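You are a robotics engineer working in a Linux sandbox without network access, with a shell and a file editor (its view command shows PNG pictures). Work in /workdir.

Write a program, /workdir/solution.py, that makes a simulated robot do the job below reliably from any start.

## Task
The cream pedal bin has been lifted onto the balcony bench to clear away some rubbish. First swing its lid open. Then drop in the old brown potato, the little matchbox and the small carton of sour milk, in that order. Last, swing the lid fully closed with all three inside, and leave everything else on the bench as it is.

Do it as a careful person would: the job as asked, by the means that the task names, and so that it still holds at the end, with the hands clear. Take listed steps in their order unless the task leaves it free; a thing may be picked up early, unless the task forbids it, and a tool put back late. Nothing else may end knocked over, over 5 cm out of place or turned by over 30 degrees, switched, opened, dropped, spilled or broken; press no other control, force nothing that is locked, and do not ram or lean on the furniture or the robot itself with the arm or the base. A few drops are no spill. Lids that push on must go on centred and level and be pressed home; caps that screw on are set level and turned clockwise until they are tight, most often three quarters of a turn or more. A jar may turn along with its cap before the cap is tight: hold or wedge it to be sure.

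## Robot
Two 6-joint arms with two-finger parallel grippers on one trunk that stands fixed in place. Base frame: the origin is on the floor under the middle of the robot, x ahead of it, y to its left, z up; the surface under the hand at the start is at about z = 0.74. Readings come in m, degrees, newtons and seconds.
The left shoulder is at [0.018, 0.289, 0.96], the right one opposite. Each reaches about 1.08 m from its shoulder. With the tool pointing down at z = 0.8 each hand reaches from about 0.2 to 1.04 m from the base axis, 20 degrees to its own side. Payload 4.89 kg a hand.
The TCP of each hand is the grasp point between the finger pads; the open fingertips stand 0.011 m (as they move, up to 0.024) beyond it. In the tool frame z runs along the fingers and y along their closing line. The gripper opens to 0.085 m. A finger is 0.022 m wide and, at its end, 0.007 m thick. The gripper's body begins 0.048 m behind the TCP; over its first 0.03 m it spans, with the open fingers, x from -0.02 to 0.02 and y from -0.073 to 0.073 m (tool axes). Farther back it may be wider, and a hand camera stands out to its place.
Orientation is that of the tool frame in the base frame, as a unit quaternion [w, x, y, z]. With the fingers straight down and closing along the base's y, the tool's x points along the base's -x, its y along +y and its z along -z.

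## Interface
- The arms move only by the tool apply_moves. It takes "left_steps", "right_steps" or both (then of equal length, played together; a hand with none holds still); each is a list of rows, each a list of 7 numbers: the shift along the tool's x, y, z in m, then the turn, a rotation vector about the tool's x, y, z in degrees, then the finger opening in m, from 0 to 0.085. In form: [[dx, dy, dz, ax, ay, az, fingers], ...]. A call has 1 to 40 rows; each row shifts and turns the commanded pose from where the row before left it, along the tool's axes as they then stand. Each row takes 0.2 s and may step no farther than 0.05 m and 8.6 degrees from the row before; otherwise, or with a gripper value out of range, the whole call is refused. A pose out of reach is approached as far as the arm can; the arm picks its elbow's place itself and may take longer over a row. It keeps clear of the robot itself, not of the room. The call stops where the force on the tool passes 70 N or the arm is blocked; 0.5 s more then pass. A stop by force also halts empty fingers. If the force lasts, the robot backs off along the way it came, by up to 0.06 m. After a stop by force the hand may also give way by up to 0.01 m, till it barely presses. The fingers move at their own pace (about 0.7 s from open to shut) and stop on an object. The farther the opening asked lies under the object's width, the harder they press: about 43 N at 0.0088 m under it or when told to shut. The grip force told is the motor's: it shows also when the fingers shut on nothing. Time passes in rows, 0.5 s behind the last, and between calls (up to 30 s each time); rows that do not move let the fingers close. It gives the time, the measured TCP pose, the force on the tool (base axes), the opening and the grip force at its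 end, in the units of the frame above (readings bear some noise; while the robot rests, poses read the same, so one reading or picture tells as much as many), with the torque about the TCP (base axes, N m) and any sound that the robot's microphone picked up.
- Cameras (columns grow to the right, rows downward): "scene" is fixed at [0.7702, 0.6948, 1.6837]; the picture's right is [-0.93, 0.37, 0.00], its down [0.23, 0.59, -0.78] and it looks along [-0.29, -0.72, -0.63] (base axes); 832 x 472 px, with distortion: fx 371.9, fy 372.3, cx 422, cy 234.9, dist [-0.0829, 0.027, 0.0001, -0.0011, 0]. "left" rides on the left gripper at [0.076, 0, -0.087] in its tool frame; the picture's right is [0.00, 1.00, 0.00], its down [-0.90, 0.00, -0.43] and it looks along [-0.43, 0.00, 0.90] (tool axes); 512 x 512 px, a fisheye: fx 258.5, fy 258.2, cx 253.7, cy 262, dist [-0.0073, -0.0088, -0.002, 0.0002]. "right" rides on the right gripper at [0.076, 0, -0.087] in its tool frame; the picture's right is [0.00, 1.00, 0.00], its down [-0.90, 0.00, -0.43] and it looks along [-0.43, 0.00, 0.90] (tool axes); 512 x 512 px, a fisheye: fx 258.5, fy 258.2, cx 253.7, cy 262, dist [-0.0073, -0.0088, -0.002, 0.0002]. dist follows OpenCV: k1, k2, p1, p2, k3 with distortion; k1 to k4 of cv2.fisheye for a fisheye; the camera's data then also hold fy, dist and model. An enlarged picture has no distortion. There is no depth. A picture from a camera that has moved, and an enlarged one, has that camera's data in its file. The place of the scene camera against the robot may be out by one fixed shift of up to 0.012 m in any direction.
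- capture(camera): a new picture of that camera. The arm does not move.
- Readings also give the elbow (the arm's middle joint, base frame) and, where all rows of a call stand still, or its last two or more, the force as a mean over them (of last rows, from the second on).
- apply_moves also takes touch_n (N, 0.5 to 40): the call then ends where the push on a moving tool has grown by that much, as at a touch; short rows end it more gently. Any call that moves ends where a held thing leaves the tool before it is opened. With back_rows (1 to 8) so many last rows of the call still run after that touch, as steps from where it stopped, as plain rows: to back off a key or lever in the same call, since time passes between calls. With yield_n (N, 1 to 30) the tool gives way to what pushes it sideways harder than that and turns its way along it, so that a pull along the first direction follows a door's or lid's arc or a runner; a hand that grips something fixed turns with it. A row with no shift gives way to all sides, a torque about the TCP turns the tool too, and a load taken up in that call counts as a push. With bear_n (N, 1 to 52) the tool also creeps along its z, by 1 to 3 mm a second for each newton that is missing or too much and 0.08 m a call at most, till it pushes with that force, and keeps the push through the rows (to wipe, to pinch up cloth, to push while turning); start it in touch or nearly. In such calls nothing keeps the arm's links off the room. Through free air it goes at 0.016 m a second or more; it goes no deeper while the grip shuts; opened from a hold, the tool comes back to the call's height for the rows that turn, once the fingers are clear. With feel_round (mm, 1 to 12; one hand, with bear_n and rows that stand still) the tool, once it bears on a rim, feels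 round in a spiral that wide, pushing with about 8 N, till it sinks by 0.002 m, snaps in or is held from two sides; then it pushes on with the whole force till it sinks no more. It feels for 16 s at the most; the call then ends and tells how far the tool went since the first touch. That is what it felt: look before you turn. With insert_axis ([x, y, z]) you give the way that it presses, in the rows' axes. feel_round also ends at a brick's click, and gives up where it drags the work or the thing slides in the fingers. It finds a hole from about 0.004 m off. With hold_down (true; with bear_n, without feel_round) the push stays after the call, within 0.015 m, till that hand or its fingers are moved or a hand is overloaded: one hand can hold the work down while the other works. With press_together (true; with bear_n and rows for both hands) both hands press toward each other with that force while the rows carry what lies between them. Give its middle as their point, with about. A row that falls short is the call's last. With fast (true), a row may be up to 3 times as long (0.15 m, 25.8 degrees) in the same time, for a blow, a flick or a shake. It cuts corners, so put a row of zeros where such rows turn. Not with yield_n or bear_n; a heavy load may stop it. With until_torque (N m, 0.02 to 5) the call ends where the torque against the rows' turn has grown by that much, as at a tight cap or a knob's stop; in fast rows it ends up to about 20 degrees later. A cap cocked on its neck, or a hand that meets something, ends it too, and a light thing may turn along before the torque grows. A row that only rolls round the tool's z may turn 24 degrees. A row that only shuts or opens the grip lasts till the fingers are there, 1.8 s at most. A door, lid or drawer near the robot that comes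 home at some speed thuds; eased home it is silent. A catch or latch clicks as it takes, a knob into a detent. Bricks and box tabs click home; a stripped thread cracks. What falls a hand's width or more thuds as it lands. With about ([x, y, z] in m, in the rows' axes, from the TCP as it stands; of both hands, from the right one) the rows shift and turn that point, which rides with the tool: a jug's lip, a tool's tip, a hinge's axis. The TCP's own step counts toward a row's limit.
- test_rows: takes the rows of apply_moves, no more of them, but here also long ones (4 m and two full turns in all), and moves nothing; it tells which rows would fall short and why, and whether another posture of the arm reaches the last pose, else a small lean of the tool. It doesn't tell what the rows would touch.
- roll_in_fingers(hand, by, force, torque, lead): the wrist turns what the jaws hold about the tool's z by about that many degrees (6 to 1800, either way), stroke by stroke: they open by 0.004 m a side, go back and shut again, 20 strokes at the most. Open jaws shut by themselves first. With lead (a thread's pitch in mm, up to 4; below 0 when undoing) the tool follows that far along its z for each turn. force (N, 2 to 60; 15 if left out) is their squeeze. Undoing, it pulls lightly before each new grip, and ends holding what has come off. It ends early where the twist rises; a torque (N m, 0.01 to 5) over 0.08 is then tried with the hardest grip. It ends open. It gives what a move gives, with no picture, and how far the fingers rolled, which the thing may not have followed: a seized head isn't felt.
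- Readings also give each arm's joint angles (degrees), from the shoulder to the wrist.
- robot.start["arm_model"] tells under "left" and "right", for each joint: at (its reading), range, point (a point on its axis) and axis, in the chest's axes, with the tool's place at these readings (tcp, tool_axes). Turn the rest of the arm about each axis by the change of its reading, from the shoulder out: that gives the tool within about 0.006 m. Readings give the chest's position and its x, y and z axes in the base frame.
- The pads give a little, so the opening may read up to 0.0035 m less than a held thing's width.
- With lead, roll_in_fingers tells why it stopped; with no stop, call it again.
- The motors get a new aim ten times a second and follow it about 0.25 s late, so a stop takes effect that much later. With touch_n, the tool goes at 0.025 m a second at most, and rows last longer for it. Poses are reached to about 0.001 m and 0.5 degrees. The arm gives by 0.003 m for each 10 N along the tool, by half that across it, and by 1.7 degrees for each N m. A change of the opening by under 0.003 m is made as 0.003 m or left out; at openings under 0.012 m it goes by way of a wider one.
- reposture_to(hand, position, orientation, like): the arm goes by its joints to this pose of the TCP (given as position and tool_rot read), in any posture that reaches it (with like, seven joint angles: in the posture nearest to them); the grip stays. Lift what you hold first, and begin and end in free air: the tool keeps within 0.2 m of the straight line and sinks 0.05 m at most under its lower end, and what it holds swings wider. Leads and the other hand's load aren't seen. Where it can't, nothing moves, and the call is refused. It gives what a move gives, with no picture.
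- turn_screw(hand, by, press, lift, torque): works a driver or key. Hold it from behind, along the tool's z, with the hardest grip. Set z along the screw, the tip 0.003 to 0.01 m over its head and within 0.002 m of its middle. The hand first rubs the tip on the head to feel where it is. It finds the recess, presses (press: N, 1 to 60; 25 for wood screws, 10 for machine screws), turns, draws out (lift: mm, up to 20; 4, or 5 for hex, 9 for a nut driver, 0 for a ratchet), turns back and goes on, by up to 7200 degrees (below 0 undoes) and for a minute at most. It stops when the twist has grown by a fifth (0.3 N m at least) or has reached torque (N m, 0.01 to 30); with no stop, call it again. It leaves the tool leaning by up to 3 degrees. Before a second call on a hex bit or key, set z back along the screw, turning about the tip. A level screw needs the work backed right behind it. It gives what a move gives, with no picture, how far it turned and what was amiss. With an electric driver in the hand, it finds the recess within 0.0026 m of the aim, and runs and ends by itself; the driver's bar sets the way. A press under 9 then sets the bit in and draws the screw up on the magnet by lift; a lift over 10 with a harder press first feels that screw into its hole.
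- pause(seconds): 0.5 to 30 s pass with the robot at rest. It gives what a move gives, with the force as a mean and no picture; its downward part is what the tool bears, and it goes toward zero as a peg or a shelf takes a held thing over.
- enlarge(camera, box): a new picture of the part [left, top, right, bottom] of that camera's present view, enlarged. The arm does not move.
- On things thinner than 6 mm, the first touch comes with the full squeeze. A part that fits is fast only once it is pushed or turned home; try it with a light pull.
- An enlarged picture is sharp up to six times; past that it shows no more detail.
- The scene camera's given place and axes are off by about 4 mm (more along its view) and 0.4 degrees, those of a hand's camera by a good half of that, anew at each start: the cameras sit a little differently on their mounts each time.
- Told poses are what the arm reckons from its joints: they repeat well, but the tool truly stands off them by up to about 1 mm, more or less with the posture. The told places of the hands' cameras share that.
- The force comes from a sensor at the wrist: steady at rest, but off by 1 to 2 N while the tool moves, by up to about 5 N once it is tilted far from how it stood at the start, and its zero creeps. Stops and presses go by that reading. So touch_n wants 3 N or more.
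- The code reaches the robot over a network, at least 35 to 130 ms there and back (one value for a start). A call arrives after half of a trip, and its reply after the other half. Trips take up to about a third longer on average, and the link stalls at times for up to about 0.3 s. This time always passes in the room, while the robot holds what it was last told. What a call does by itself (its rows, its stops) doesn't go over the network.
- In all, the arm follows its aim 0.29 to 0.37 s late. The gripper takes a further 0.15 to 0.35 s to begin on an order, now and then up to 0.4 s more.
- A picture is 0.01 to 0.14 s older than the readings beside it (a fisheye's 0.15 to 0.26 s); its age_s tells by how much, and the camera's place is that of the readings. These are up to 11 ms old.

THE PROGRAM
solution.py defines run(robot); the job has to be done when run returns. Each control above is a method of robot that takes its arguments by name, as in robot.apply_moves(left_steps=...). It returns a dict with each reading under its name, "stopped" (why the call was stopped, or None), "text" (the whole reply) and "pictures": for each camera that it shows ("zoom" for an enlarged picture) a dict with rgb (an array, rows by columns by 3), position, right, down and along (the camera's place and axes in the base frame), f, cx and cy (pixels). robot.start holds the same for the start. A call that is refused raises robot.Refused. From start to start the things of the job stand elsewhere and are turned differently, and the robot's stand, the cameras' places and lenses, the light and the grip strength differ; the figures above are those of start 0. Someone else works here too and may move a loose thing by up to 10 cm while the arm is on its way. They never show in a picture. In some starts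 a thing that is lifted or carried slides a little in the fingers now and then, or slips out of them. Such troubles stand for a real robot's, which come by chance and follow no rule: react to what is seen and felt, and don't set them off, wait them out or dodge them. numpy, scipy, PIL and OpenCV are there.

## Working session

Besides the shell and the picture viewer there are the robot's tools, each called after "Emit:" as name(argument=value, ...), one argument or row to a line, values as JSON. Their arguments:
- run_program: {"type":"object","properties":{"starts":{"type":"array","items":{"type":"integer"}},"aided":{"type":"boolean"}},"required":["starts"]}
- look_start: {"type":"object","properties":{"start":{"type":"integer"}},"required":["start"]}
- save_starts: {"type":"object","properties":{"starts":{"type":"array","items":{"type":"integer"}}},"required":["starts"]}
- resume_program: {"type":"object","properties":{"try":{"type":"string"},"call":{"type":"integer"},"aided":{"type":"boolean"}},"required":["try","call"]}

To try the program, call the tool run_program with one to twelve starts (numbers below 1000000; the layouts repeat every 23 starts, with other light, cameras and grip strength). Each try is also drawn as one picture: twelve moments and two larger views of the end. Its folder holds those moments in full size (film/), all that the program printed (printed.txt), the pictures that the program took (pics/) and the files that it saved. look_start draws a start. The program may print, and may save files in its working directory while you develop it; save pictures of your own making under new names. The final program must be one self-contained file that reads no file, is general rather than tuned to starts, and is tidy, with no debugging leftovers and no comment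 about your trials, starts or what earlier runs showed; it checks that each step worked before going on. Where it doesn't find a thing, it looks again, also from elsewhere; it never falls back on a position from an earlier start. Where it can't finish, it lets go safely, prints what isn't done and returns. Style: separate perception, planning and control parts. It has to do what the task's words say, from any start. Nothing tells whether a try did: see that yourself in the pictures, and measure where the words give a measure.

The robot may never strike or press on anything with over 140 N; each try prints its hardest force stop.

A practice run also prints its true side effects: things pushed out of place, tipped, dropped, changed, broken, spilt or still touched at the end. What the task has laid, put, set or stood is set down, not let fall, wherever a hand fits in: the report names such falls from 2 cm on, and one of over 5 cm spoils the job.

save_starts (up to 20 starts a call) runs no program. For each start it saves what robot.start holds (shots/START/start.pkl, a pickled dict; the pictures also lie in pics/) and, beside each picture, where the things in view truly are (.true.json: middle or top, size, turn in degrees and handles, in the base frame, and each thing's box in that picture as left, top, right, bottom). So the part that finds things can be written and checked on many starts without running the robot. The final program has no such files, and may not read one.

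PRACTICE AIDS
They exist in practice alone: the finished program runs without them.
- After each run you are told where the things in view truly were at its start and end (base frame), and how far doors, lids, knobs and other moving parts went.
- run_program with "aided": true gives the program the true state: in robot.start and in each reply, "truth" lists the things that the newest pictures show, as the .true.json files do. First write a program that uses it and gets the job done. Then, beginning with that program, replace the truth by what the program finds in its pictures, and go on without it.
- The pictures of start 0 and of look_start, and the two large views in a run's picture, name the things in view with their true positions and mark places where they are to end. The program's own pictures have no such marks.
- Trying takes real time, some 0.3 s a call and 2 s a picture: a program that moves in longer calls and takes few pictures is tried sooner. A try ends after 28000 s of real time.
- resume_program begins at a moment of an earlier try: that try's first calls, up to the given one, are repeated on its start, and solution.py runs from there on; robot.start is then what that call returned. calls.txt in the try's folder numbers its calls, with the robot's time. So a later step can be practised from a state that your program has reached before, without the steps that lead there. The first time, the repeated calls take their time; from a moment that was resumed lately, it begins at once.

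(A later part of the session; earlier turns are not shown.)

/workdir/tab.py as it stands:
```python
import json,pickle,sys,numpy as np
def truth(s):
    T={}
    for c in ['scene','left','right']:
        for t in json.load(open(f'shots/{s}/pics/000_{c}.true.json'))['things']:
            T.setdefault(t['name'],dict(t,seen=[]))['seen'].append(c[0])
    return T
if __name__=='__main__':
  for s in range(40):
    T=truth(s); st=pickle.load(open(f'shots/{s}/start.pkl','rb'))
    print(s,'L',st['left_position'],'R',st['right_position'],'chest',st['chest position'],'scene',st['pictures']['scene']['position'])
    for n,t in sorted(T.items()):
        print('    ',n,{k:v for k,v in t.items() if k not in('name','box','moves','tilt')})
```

View /workdir/view/left0.png

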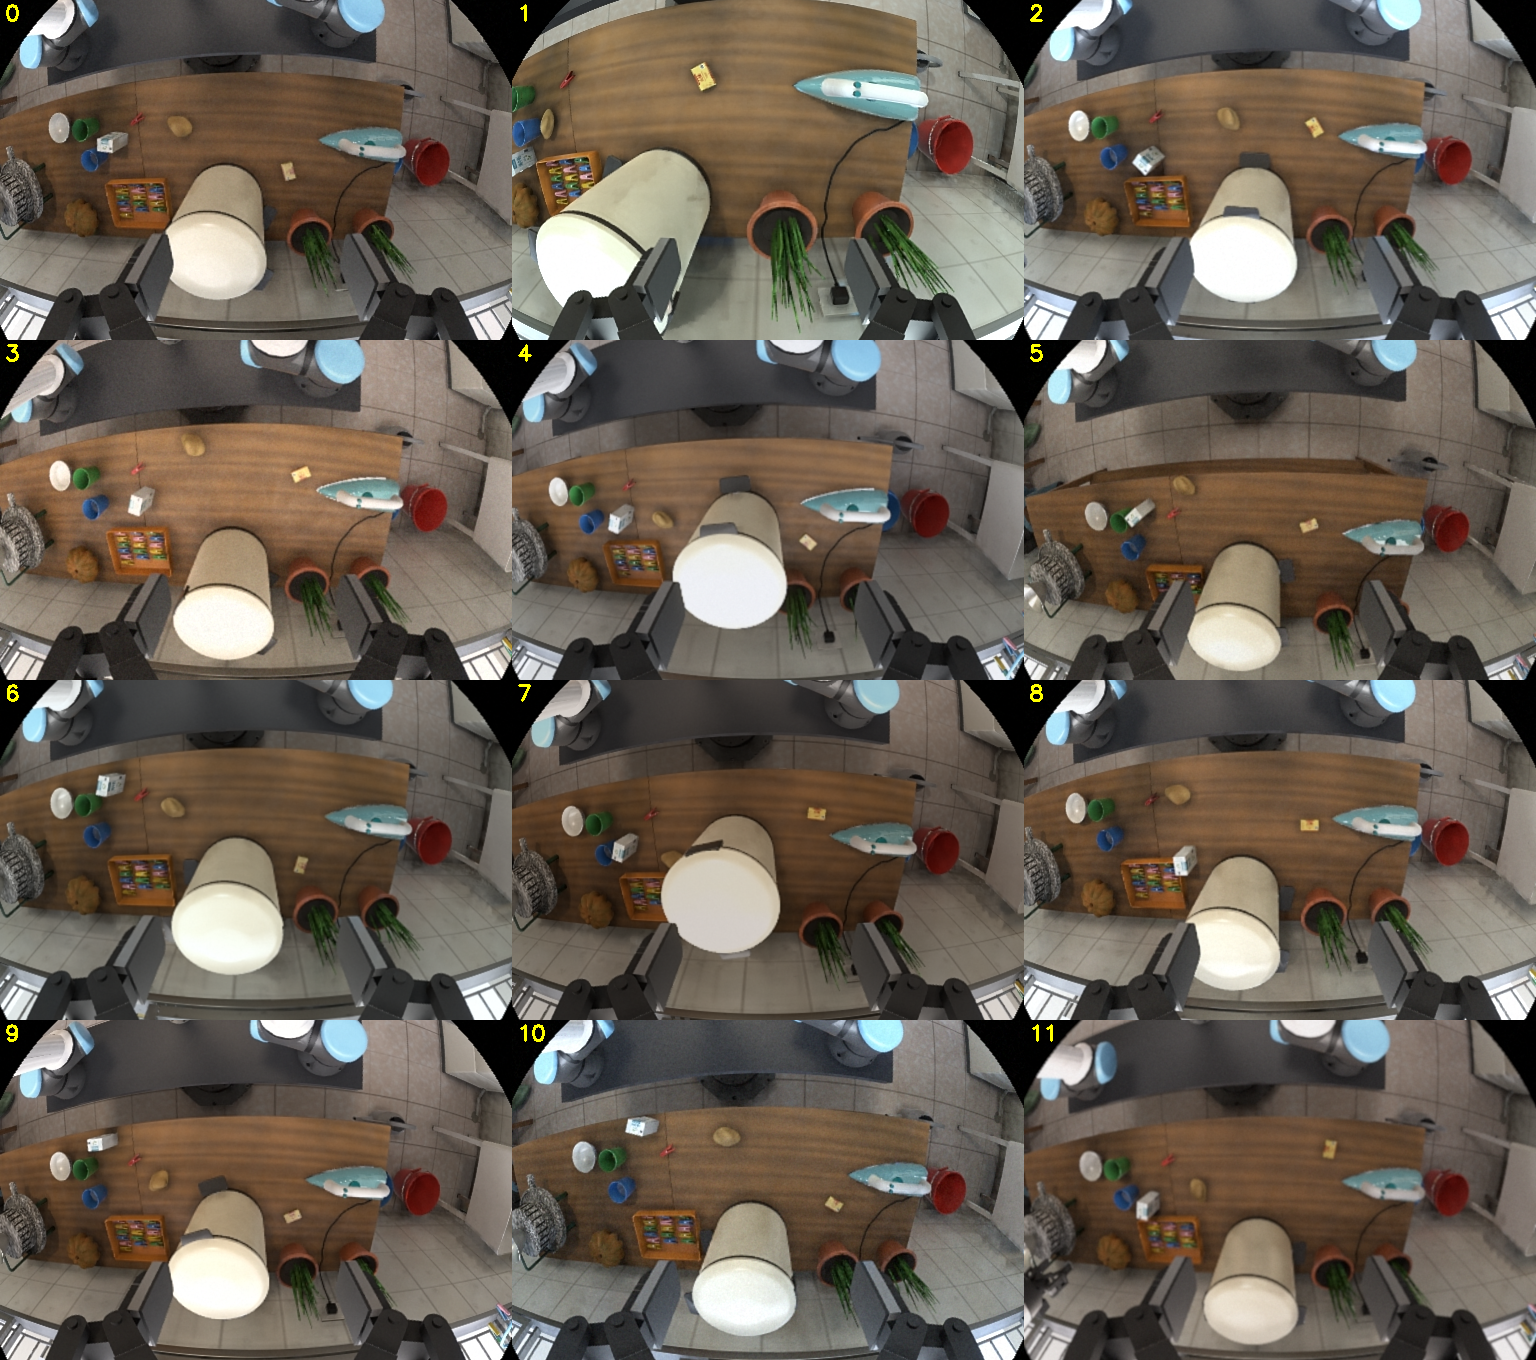

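View /workdir/view/right1.png

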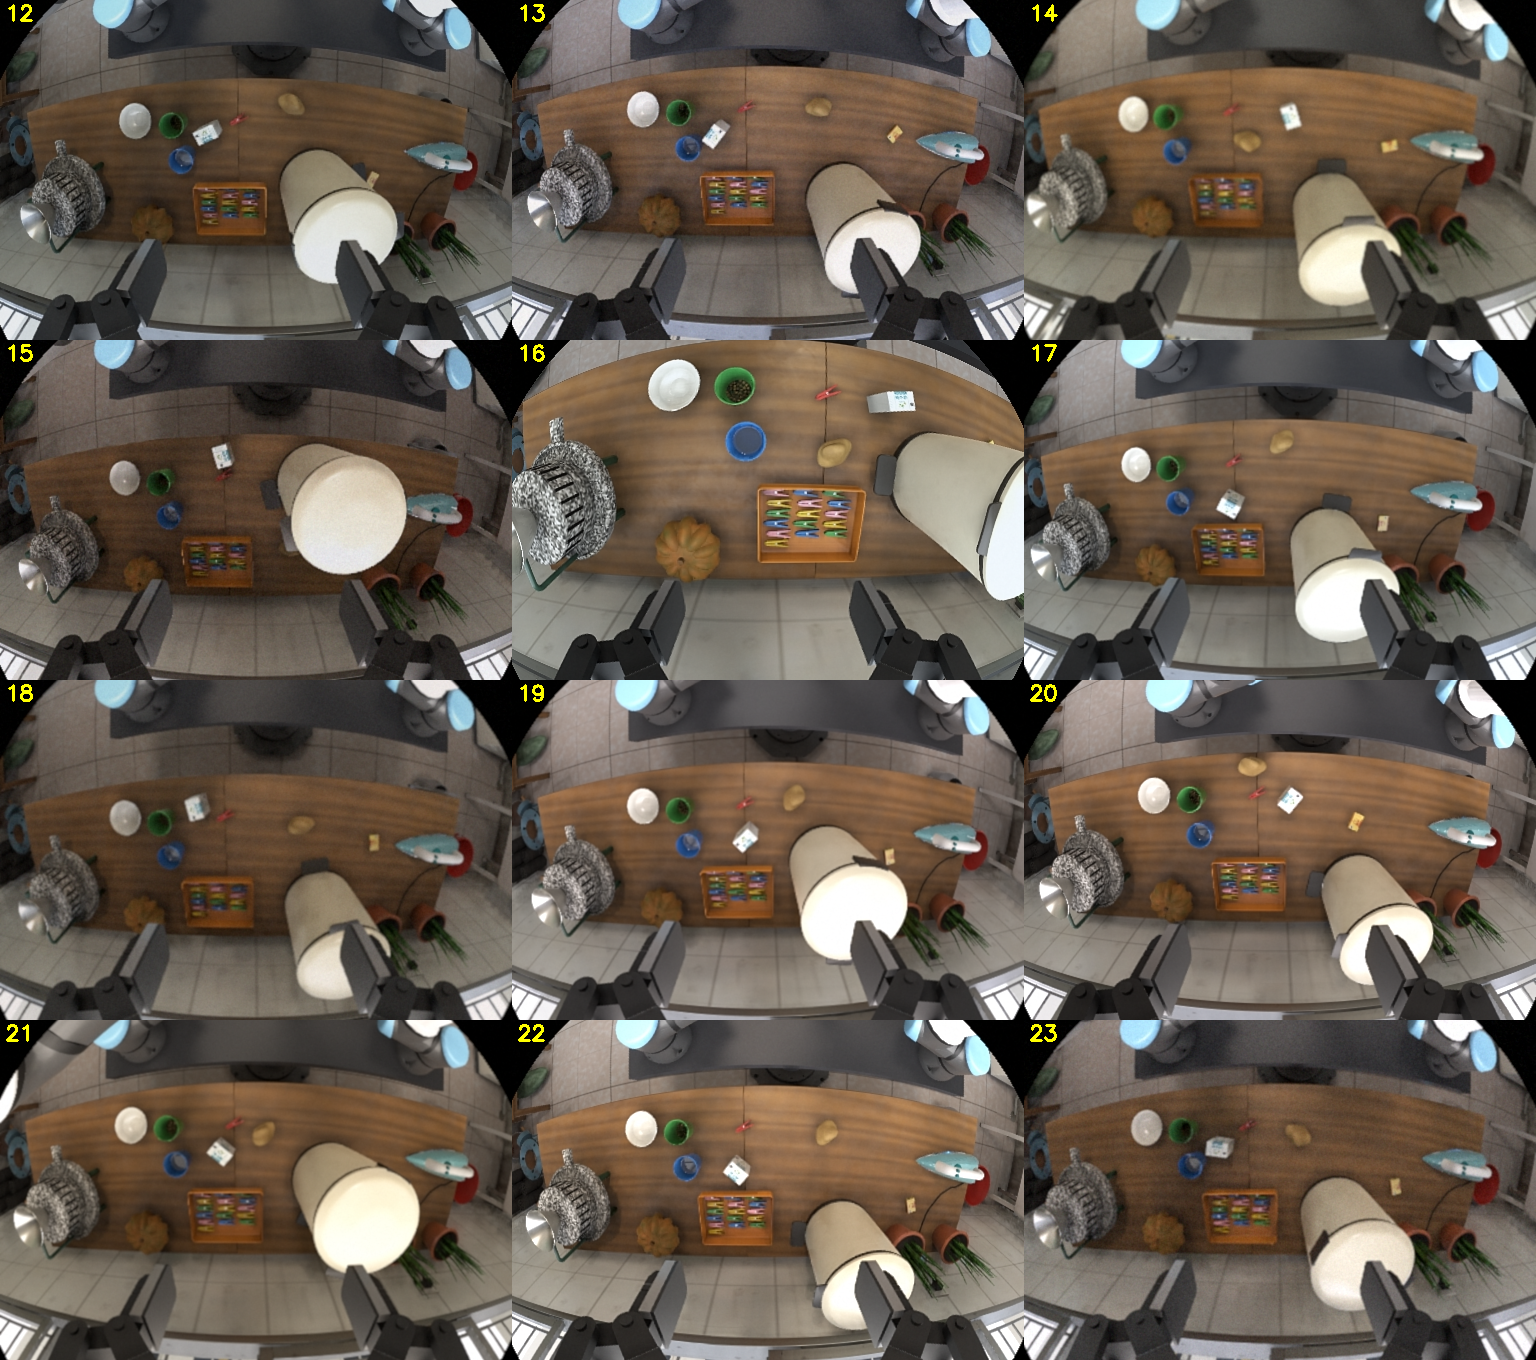

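View /workdir/view/scene0.png

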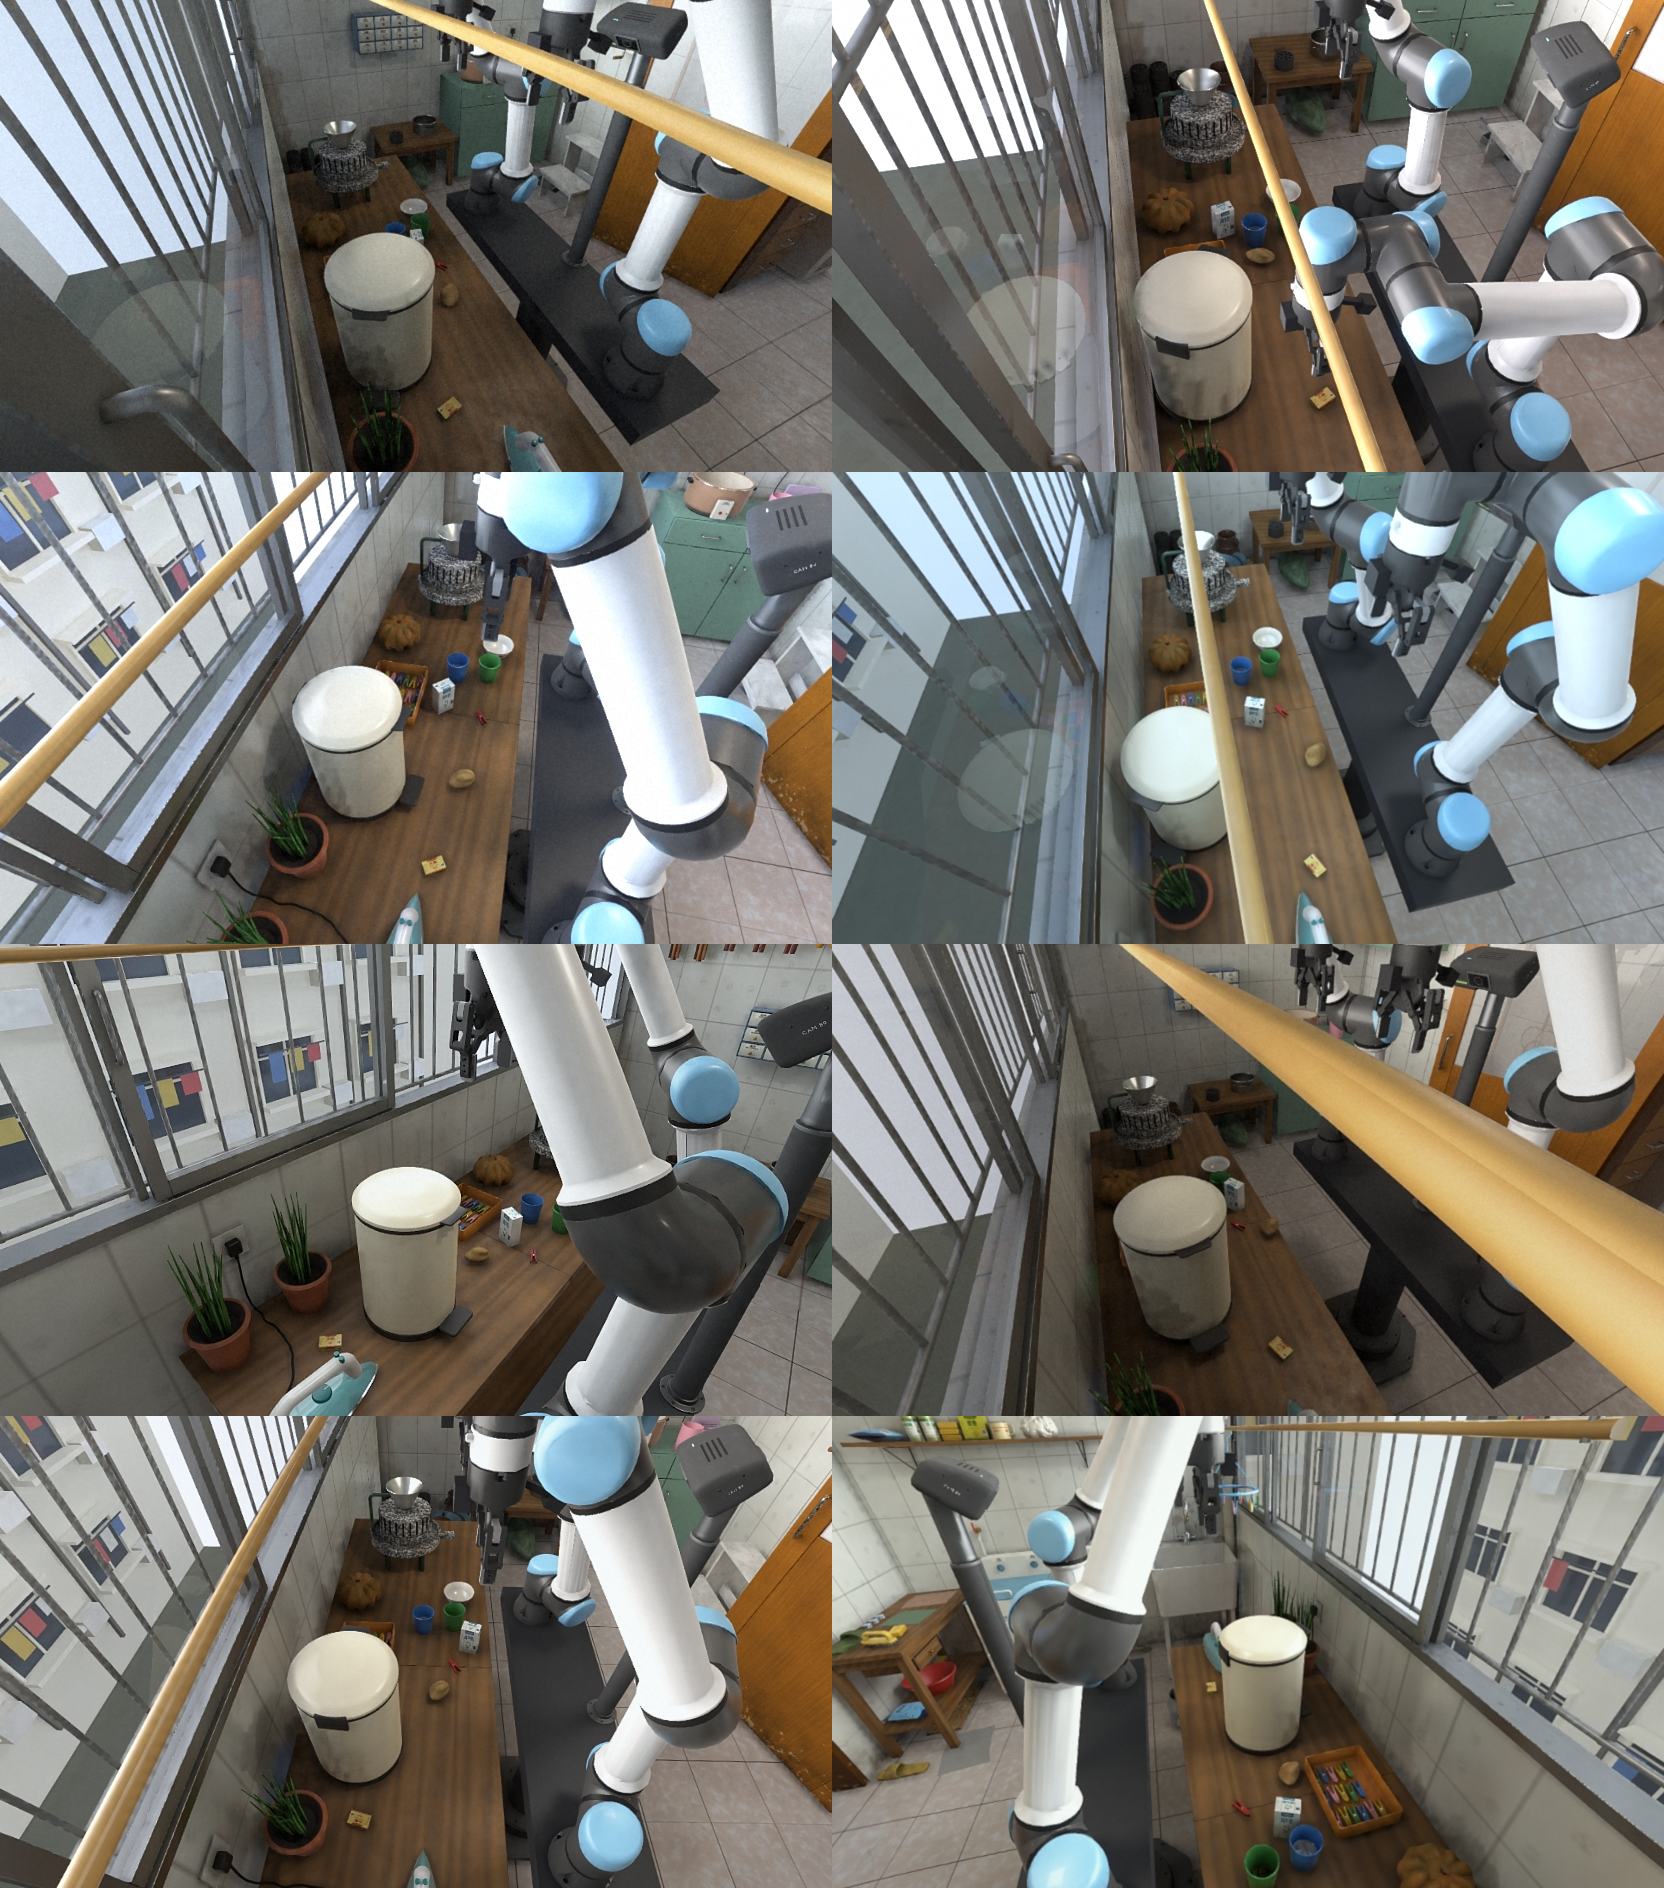

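```bash
cd /workdir; cat > cam.py <<'E'
import numpy as np, cv2, pickle, json
def project(p,P):
    P=np.asarray(P,float); d=P-np.asarray(p['position'])
    x=d@np.asarray(p['right']); y=d@np.asarray(p['down']); z=d@np.asarray(p['along'])
    fy=p.get('fy',p['f']); k=p.get('dist'); m=p.get('model')
    if m=='fisheye':
        r=np.hypot(x,y)+1e-12; th=np.arctan2(r,z); t2=th*th
        s=th*(1+t2*(k[0]+t2*(k[1]+t2*(k[2]+t2*k[3]))))/r
        u,v=x*s,y*s
    else:
        u,v=x/z,y/z
        if k is not None:
            r2=u*u+v*v; g=1+r2*(k[0]+r2*(k[1]+r2*k[4]))
            u,v=u*g+2*k[2]*u*v+k[3]*(r2+2*u*u), v*g+k[2]*(r2+2*v*v)+2*k[3]*u*v
    return np.stack([p['cx']+p['f']*u,p['cy']+fy*v],-1)
def rays(p,uv):
    uv=np.asarray(uv,float).reshape(-1,2); fy=p.get('fy',p['f']); k=p.get('dist'); m=p.get('model')
    a=(uv[:,0]-p['cx'])/p['f']; b=(uv[:,1]-p['cy'])/fy
    if m=='fisheye':
        td=np.hypot(a,b)+1e-12; th=td.copy()
        for _ in range(20):
            t2=th*th; th=td/(1+t2*(k[0]+t2*(k[1]+t2*(k[2]+t2*k[3]))))
        d=np.stack([a/td*np.sin(th),b/td*np.sin(th),np.cos(th)],-1)
    else:
        if k is not None:
            q=cv2.undistortPoints(uv.reshape(-1,1,2),np.array([[p['f'],0,p['cx']],[0,fy,p['cy']],[0,0,1]]),np.asarray(k,float)).reshape(-1,2); a,b=q.T
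        d=np.stack([a,b,np.ones_like(a)],-1); d/=np.linalg.norm(d,axis=1)[:,None]
    return d@np.array([p['right'],p['down'],p['along']])
def onplane(p,uv,z):
    d=rays(p,uv); o=np.asarray(p['position']); return o+d*((z-o[2])/d[:,2])[:,None]
def ortho(p,z,x0,x1,y0,y1,res):
    X,Y=np.meshgrid(np.arange(x0,x1,res),np.arange(y0,y1,res),indexing='ij')
    uv=project(p,np.stack([X,Y,np.full_like(X,z)],-1)).astype(np.float32)
    return cv2.remap(p['rgb'],uv[...,0],uv[...,1],cv2.INTER_CUBIC)
def start(s): return pickle.load(open(f'shots/{s}/start.pkl','rb'))
def load(path):
    p=json.load(open(path[:-4]+'.json')); p['rgb']=cv2.imread(path)[...,::-1].copy(); return p
E
python3 -c "
from cam import *
ims=[]
for s in [0,5,7,15]:
    st=start(s)
    im=ortho(st['pictures']['right'],0.74,0.1,1.0,-0.9,0.9,0.0025)[...,::-1].copy()
    for x in np.arange(0.2,1.0,0.1): cv2.line(im,(0,int((x-.1)/.0025)),(15,int((x-.1)/.0025)),(0,255,255)); cv2.putText(im,'%.1f'%x,(15,int((x-.1)/.0025)+4),0,.4,(0,255,255))
    for y in np.arange(-.8,.9,0.2): cv2.line(im,(int((y+.9)/.0025),0),(int((y+.9)/.0025),15),(0,255,255)); cv2.putText(im,'%.1f'%y,(int((y+.9)/.0025),25),0,.4,(0,255,255))
    ims.append(im)
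cv2.imwrite('view/a.png',np.vstack([np.hstack(ims[:2]),np.hstack(ims[2:])]))
"
```

```text
(no output)
```

View /workdir/view/a.png

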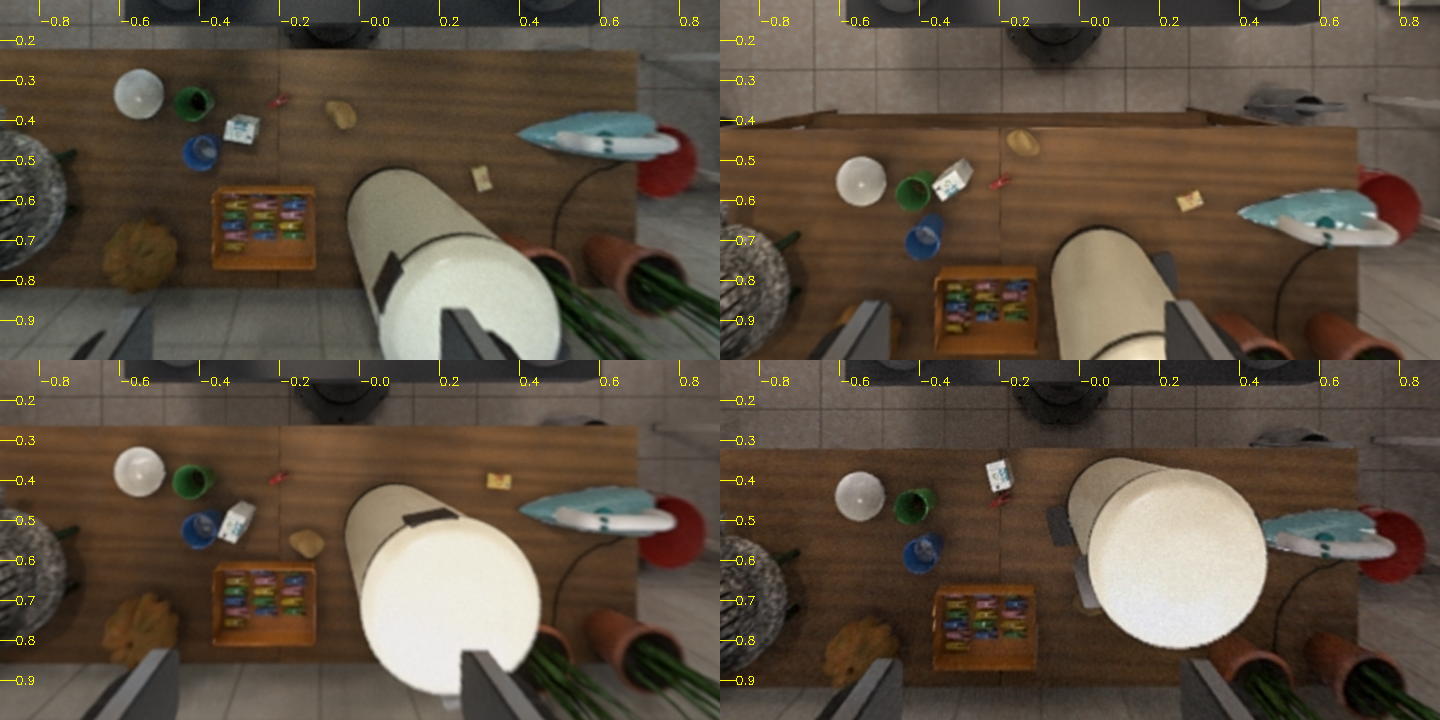

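```bash
cd /workdir; cat > pole.py <<'E'
from cam import *
from tab import truth
from scipy.optimize import least_squares
rows=[]
for s in range(40):
    st=start(s); T=truth(s)
    p=st['pictures']['left'] if st['left_position'][2]>1.4 else st['pictures']['right']
    im=cv2.GaussianBlur(ortho(p,0.74,0.1,0.6,-0.1,0.6,0.002),(0,0),1).astype(float)
    br=np.median((im[...,0]-im[...,2])/im.sum(-1),axis=1)
    e=0.1+0.002*np.argmax(br>0.5*(np.percentile(br,90)+br[:30].mean()))
    # pole
    p=st['pictures']['scene']; hsv=cv2.cvtColor(p['rgb'],cv2.COLOR_RGB2HSV)
    m=((hsv[...,0]>14)&(hsv[...,0]<30)&(hsv[...,1]>60)&(hsv[...,2]>150)).astype(np.uint8)
    m=cv2.morphologyEx(m,cv2.MORPH_OPEN,np.ones((3,3),np.uint8))
    n,lab,stt,_=cv2.connectedComponentsWithStats(m)
    best=None
    for i in range(1,n):
        if stt[i,4]<600: continue
        v,u=np.nonzero(lab==i); d=rays(p,np.c_[u,v]); a=np.degrees(np.arctan2(d[:,0],-d[:,2]))
        L=np.ptp(d[:,1])+np.ptp(u)/800+np.ptp(v)/800
        sc=L/ (a.std()+0.5)
        if best is None or sc>best[0]: best=(sc,np.percentile(a,[3,50,97]))
    o=p['position']
    b=T['pedal bin']; h=np.array(T['pedal bin lid']['handles'][0])
    if s<23: print(s,'edge %.3f'%e,'bin',b['centre'][:2],'bin->wall %.3f'%(e+.6-b['centre'][0]),'tabdir %.0f'%np.degrees(np.arctan2(h[1]-b['centre'][1],h[0]-b['centre'][0])))
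    if best and best[0]>0.25: rows.append((s,o[0]-e,o[2],*np.radians(best[1])))
R=np.array(rows)
f=lambda q:(q[0]-R[:,1])*np.cos(R[:,4])+(q[1]-R[:,2])*np.sin(R[:,4])
r=least_squares(f,[0.4,1.6],loss='cauchy',f_scale=.01); print('pole rel. edge',r.x); print(np.round(f(r.x),3))
print(np.round((R[:,5]-R[:,3])*np.hypot(r.x[0]-R[:,1],r.x[1]-R[:,2]),3))
E
python3 pole.py
```

```text
0 edge 0.212 bin [0.635, 0.091] bin->wall 0.177 tabdir 65
1 edge 0.212 bin [0.688, 0.029] bin->wall 0.124 tabdir -118
2 edge 0.218 bin [0.653, 0.069] bin->wall 0.165 tabdir 175
3 edge 0.210 bin [0.685, 0.164] bin->wall 0.125 tabdir 57
4 edge 0.264 bin [0.559, 0.147] bin->wall 0.305 tabdir -175
5 edge 0.372 bin [0.783, 0.048] bin->wall 0.189 tabdir 100
6 edge 0.208 bin [0.624, 0.11] bin->wall 0.184 tabdir -94
7 edge 0.268 bin [0.537, 0.085] bin->wall 0.331 tabdir 11
8 edge 0.218 bin [0.678, 0.049] bin->wall 0.140 tabdir 81
9 edge 0.268 bin [0.637, 0.129] bin->wall 0.231 tabdir -163
10 edge 0.264 bin [0.699, 0.123] bin->wall 0.165 tabdir -84
11 edge 0.266 bin [0.736, 0.154] bin->wall 0.130 tabdir 87
12 edge 0.268 bin [0.612, 0.107] bin->wall 0.256 tabdir 106
13 edge 0.212 bin [0.647, 0.122] bin->wall 0.165 tabdir -12
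14 edge 0.216 bin [0.674, 0.016] bin->wall 0.142 tabdir -179
15 edge 0.302 bin [0.465, 0.091] bin->wall 0.437 tabdir -75
16 edge 0.208 bin [0.526, 0.137] bin->wall 0.282 tabdir -91
17 edge 0.264 bin [0.672, 0.052] bin->wall 0.192 tabdir 172
18 edge 0.308 bin [0.753, 0.124] bin->wall 0.155 tabdir -167
19 edge 0.264 bin [0.591, 0.065] bin->wall 0.273 tabdir -8
20 edge 0.214 bin [0.665, 0.085] bin->wall 0.149 tabdir -99
21 edge 0.218 bin [0.524, 0.156] bin->wall 0.294 tabdir -22
22 edge 0.214 bin [0.708, 0.127] bin->wall 0.106 tabdir -93
pole rel. edge [0.37408522 1.62053601]
[-0.005  0.002  0.009 -0.007 -0.031 -0.014 -0.003  0.005  0.001  0.001
  0.004 -0.005  0.004 -0.015  0.004  0.003  0.002 -0.003  0.002 -0.007
  0.003  0.001  0.006 -0.    -0.009  0.002  0.001  0.004  0.011 -0.007
 -0.008  0.003 -0.001 -0.003 -0.002 -0.002 -0.004]
[0.014 0.015 0.011 0.011 0.027 0.007 0.008 0.012 0.006 0.012 0.014 0.015
 0.012 0.022 0.012 0.011 0.007 0.006 0.022 0.011 0.015 0.015 0.015 0.015
 0.004 0.012 0.013 0.006 0.01  0.006 0.007 0.011 0.011 0.011 0.016 0.003
 0.011]
```

```bash
cd /workdir; cat > base.py <<'E'
import numpy as np, cv2
from scipy.spatial.transform import Rotation as Rot, Slerp
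def unit(v): v=np.asarray(v,float); return v/np.linalg.norm(v)
def frame(z,x):
    z=unit(z); x=np.asarray(x,float); x=unit(x-z*(x@z)); return np.c_[x,np.cross(z,x),z]
class Arm:
    def __init__(s,robot,side,st): s.robot=robot; s.side=side; s.st=st; s.w=0.085
    def pose(s):
        r=s.st['r']; q=r[s.side+'_tool_rot']; return np.array(r[s.side+'_position']),Rot.from_quat([q[1],q[2],q[3],q[0]]).as_matrix()
    def go(s,way,w=None,step=0.04,turn=7,**kw):
        if w is not None: s.w=w
        p,R=s.pose(); rows=[]
        for p1,R1 in way:
            p1=np.asarray(p1,float); rv=Rot.from_matrix(R.T@R1).as_rotvec()
            n=int(max(1,np.ceil(np.linalg.norm(p1-p)/step),np.ceil(np.degrees(np.linalg.norm(rv))/turn)))
            d=(p1-p)/n; dR=Rot.from_rotvec(rv/n).as_matrix()
            for i in range(n):
                rows.append([float(v) for v in [*(R.T@d),*np.degrees(rv/n),s.w]]); R=R@dR
            p=p1
        for i in range(0,len(rows),40):
            r=s.robot.apply_moves(**{s.side+'_steps':rows[i:i+40]},**kw); s.st['r']=r
            if r['stopped']: print('STOP',r['stopped']); break
        return r
E
cat base.py > solution.py; cat >> solution.py <<'E'
def run(robot):
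    st={'r':robot.start}; L=Arm(robot,'left',st); R=Arm(robot,'right',st)
    T={t['name']:t for t in robot.start['truth']} if isinstance(robot.start['truth'],list) else robot.start['truth']
    print(T)
    h=np.array(T['pedal bin lid']['handles'][0])
    D=frame([0,0,-1],[-1,0,0])
    r=R.go([([0.35,-0.4,1.3],D)]); print(r['text']); print(r.keys(), r['pictures'].keys())
    r=L.go([([0.36,h[1],1.2],D),(h+[-0.02,0,0.09],D)]); print(r['text'])
    robot.capture(camera='left')
    robot.enlarge(camera='left',box=[156,200,356,400])
    F=frame([1,0,-0.25],[0,0,1])
    r=R.go([([0.40,-0.3,1.2],frame([0,1,-0.2],[0,0,1]))]); print(r['text'])
    robot.capture(camera='right')
    robot.enlarge(camera='right',box=[156,56,416,316])
    r=R.go([([0.50,-0.25,1.08],frame([0,1,-0.0],[0,0,1]))]); print(r['text'])
    robot.capture(camera='right')
    robot.enlarge(camera='right',box=[156,56,356,256])
    r=R.go([([0.45,-0.35,1.25],frame([1,0,0.4],[0,0,1]))]); print(r['text'])
    robot.capture(camera='right')
    r=R.go([([0.45,-0.35,1.05],frame([1,0,0.4],[0,0,1]))]); print(r['text'])
    robot.capture(camera='right')
    robot.capture(camera='scene')
E
```

```text
(no output)
```

Emit:
run_program(
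  starts=[2],
  aided=true,
)

```text
start 2: the program ran to its end; ended at 16 s after 15 calls; force stops 0; side effects: none; picture: runs/003_start2/film.png
truly, at the start (base frame, m): pedal bin lid middle [0.652, 0.069, 1.103], turned to -0.0 degrees (shut 0.0, open 94.0); potato middle [0.373, 0.003, 0.766], turned 59.0 degrees; pedal bin middle [0.653, 0.069, 0.912], turned -94.0 degrees; matches box middle [0.403, 0.267, 0.748], turned -148.0 degrees; milk box middle [0.483, -0.269, 0.795], turned 43.0 degrees
truly, at the end (base frame, m): pedal bin lid middle [0.652, 0.069, 1.103], turned to -0.0 degrees (shut 0.0, open 94.0); potato middle [0.373, 0.003, 0.766], turned 59.0 degrees; pedal bin middle [0.653, 0.069, 0.912], turned -94.0 degrees; matches box middle [0.403, 0.267, 0.748], turned -148.0 degrees; milk box middle [0.483, -0.269, 0.795], turned 43.0 degrees; mill water cup middle [0.46, -0.42, 0.783], turned 90.0 degrees; soaked bean cup middle [0.35, -0.44, 0.783], turned 90.0 degrees; clothes peg middle [0.579, -0.36, 0.749], turned 91.0 degrees; clothes peg middle [0.578, -0.292, 0.749], turned 90.0 degrees; pedal middle [0.503, 0.081, 0.779], turned to -0.0 degrees (shut 0.0, open 6.0); clothes peg middle [0.604, -0.352, 0.749], turned 89.0 degrees; clothes peg middle [0.35, -0.25, 0.745], turned 120.0 degrees; clothes peg middle [0.604, -0.281, 0.749], turned 91.0 degrees; clothes peg middle [0.579, -0.224, 0.749], turned 89.0 degrees; clothes peg middle [0.629, -0.354, 0.749], turned 91.0 degrees; clothes peg middle [0.629, -0.283, 0.749], turned 92.0 degrees
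truly, parts that move: pedal bin lid turns from 0 (shut) to 94 (open) degrees: -0 at the start, -0 to -0 on the way, -0 at the end; pedal turns from 0 (shut) to 6 (open) degrees: -0 at the start, -0 to -0 on the way, -0 at the end
, 0.5]
left_wrist_torque: [-0.11, 0.02, 0.0]
left_width: 0.0852
left_grasp_force: 0.0
left_joint angles: [23.9, 6.3, 0.0, 77.7, 84.0, 90.1, 23.9]
left_elbow: [0.1, 0.3949, 1.382]
right_position: [0.5004, -0.2498, 1.08]
right_tool_rot: [-0.499, 0.502, 0.501, 0.499]
right_ft_force: [0.6, -2.2, -0.5]
right_wrist_torque: [0.2, 0.11, 0.08]
right_width: 0.0852
right_grasp_force: 0.1
right_joint angles: [-26.8, 11.4, 0.0, 108.4, 30.6, 26.7, 0.7]
right_elbow: [0.138, -0.452, 1.377]
right joints allow a turn about the tool's z of: [170.0, -170.0]
chest position: [-0.0002, 0.0001, 0.9598]
chest axes: [[1.0, 0.0001, 0.0], [-0.0001, 1.0, 0.0], [0.0, 0.0, 1.0]]
clock: 14.6
left_position: [0.4965, 0.0803, 1.1813]
left_tool_rot: [0.0, 0.0, 1.0, 0.0]
left_ft_force: [0.0, 0.6, 0.1]
left_wrist_torque: [-0.06, 0.03, 0.0]
left_width: 0.0852
left_grasp_force: 0.0
left_joint angles: [23.9, 6.3, 0.0, 77.7, 84.0, 90.0, 23.9]
left_elbow: [0.1, 0.3949, 1.382]
right_position: [0.4698, -0.3111, 1.1805]
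right_tool_rot: [-0.223, 0.581, 0.221, 0.751]
right_ft_force: [1.1, -1.7, -1.2]
right_wrist_torque: [0.12, -0.08, 0.27]
right_width: 0.0852
right_grasp_force: 0.0
right_joint angles: [-45.4, 3.3, 0.0, 138.1, -67.0, 14.9, -123.5]
right_elbow: [0.0818, -0.4319, 1.384]
right hand out of reach, approached as far as the arm can: row 9 (row 9: joint 4 at its end (1 is at the shoulder); short by 0.01 m and 5.0 degrees)
right joints allow a turn about the tool's z of: [290.0, -50.0]
chest position: [-0.0002, 0.0002, 0.9598]
chest axes: [[1.0, 0.0, 0.0], [0.0, 1.0, -0.0001], [0.0, 0.0001, 1.0]]
clock: 16.1
left_position: [0.4966, 0.0802, 1.1813]
left_tool_rot: [0.0, 0.0, 1.0, 0.0]
left_ft_force: [-0.6, 0.2, -0.3]
left_wrist_torque: [-0.05, -0.07, 0.0]
left_width: 0.0852
left_grasp_force: 0.1
left_joint angles: [23.9, 6.3, 0.0, 77.7, 84.0, 90.0, 23.9]
left_elbow: [0.1, 0.3949, 1.382]
right_position: [0.4618, -0.3272, 1.1267]
right_tool_rot: [-0.135, 0.577, 0.136, 0.794]
right_ft_force: [1.3, -2.3, -0.4]
right_wrist_torque: [-0.02, -0.02, 0.38]
right_width: 0.0852
right_grasp_force: 0.1
right_joint angles: [-44.2, 18.2, 0.0, 152.6, -60.8, 28.5, -148.7]
right_elbow: [0.16, -0.5069, 1.364]
right hand out of reach, approached as far as the arm can: row 3 (row 3: the arm would meet the robot's body; short by 0.013 m and 3.0 degrees)
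right joints allow a turn about the tool's z of: [320.0, -20.0]
chest position: [-0.0002, 0.0001, 0.9598]
chest axes: [[1.0, 0.0, 0.0], [0.0, 1.0, 0.0], [0.0, 0.0, 1.0]]
```

```bash
cd /workdir; ls runs/003_start2 runs/003_start2/pics; cat runs/003_start2/calls.txt | cut -c1-150; grep -n "dict_keys" runs/003_start2/printed.txt; head -c 600 runs/003_start2/printed.txt; cat > mont.py <<'E'
import sys,cv2,numpy as np,os
def mont(files,out='view/a.png',cols=3,w=512):
    ims=[]
    for f in files:
        im=cv2.imread(f) if isinstance(f,str) else f
        im=cv2.resize(im,(w,int(im.shape[0]*w/im.shape[1])),interpolation=cv2.INTER_AREA if im.shape[1]>w else cv2.INTER_CUBIC)
        if isinstance(f,str): cv2.putText(im,os.path.basename(f),(5,15),0,.5,(0,255,255),1)
        ims.append(im)
    H=max(i.shape[0] for i in ims); ims=[np.pad(i,((0,H-i.shape[0]),(0,0),(0,0))) for i in ims]
    while len(ims)%cols: ims.append(np.zeros_like(ims[0]))
    cv2.imwrite(out,np.vstack([np.hstack(ims[i:i+cols]) for i in range(0,len(ims),cols)]))
if __name__=='__main__': mont(sys.argv[3:],cols=int(sys.argv[1]),w=int(sys.argv[2]))
E
python3 mont.py 3 512 $(ls runs/003_start2/pics/*.png | grep -v 000_)
```

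```text
runs/003_start2:
calls.txt
film
film.png
pics
printed.txt
solution.py

runs/003_start2/pics:
000_left.json
000_left.png
000_right.json
000_right.png
000_scene.json
000_scene.png
004_left.json
004_left.png
005_zoom.json
005_zoom.png
007_right.json
007_right.png
008_zoom.json
008_zoom.png
011_right.json
011_right.png
012_zoom.json
012_zoom.png
014_right.json
014_right.png
016_right.json
016_right.png
017_scene.json
017_scene.png
1 2.6 s apply_moves
2 5.5 s apply_moves
3 5.6 s capture
4 5.8 s enlarge
5 9.9 s apply_moves
6 10.0 s capture
7 10.1 s enlarge
8 11.9 s apply_moves
9 12.0 s capture
10 12.1 s enlarge
11 14.6 s apply_moves
12 14.7 s capture
13 16.1 s apply_moves
14 16.2 s capture
15 16.3 s capture
22:dict_keys(['stopped', 'text', 'clock', 'left_position', 'left_tool_rot', 'left_ft_force', 'left_wrist_torque', 'left_width', 'left_grasp_force', 'left_joint angles', 'left_elbow', 'right_position', 'right_tool_rot', 'right_ft_force', 'right_wrist_torque', 'right_width', 'right_grasp_force', 'right_joint angles', 'right_elbow', "right joints allow a turn about the tool's z of", 'chest position', 'chest axes', 'truth', 'pictures']) dict_keys([])
{'pedal bin lid': {'name': 'pedal bin lid', 'centre': [0.652, 0.069, 1.103], 'handles': [[0.516, 0.08, 1.091]], 'moves': 'turns', 'axis': [0.08, 1.0, 0.0], 'pivot': [0.778, 0.059, 1.089], 'now': -0.0, 'shut_open': [0.0, 94.0]}, 'potato': {'name': 'potato', 'centre': [0.373, 0.003, 0.766], 'size': [0.083, 0.058, 0.053], 'yaw': 59.0, 'tilt': 0, 'foot_top_z': [0.74, 0.793]}, 'pedal bin': {'name': 'pedal bin', 'centre': [0.653, 0.069, 0.912], 'size': [0.25, 0.25, 0.345], 'yaw': -94.0, 'tilt': 0, 'foot_top_z': [0.74, 1.085]}, 'matches box': {'name': 'matches box', 'centre': [0.403, 0.267, 0.748], '
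```

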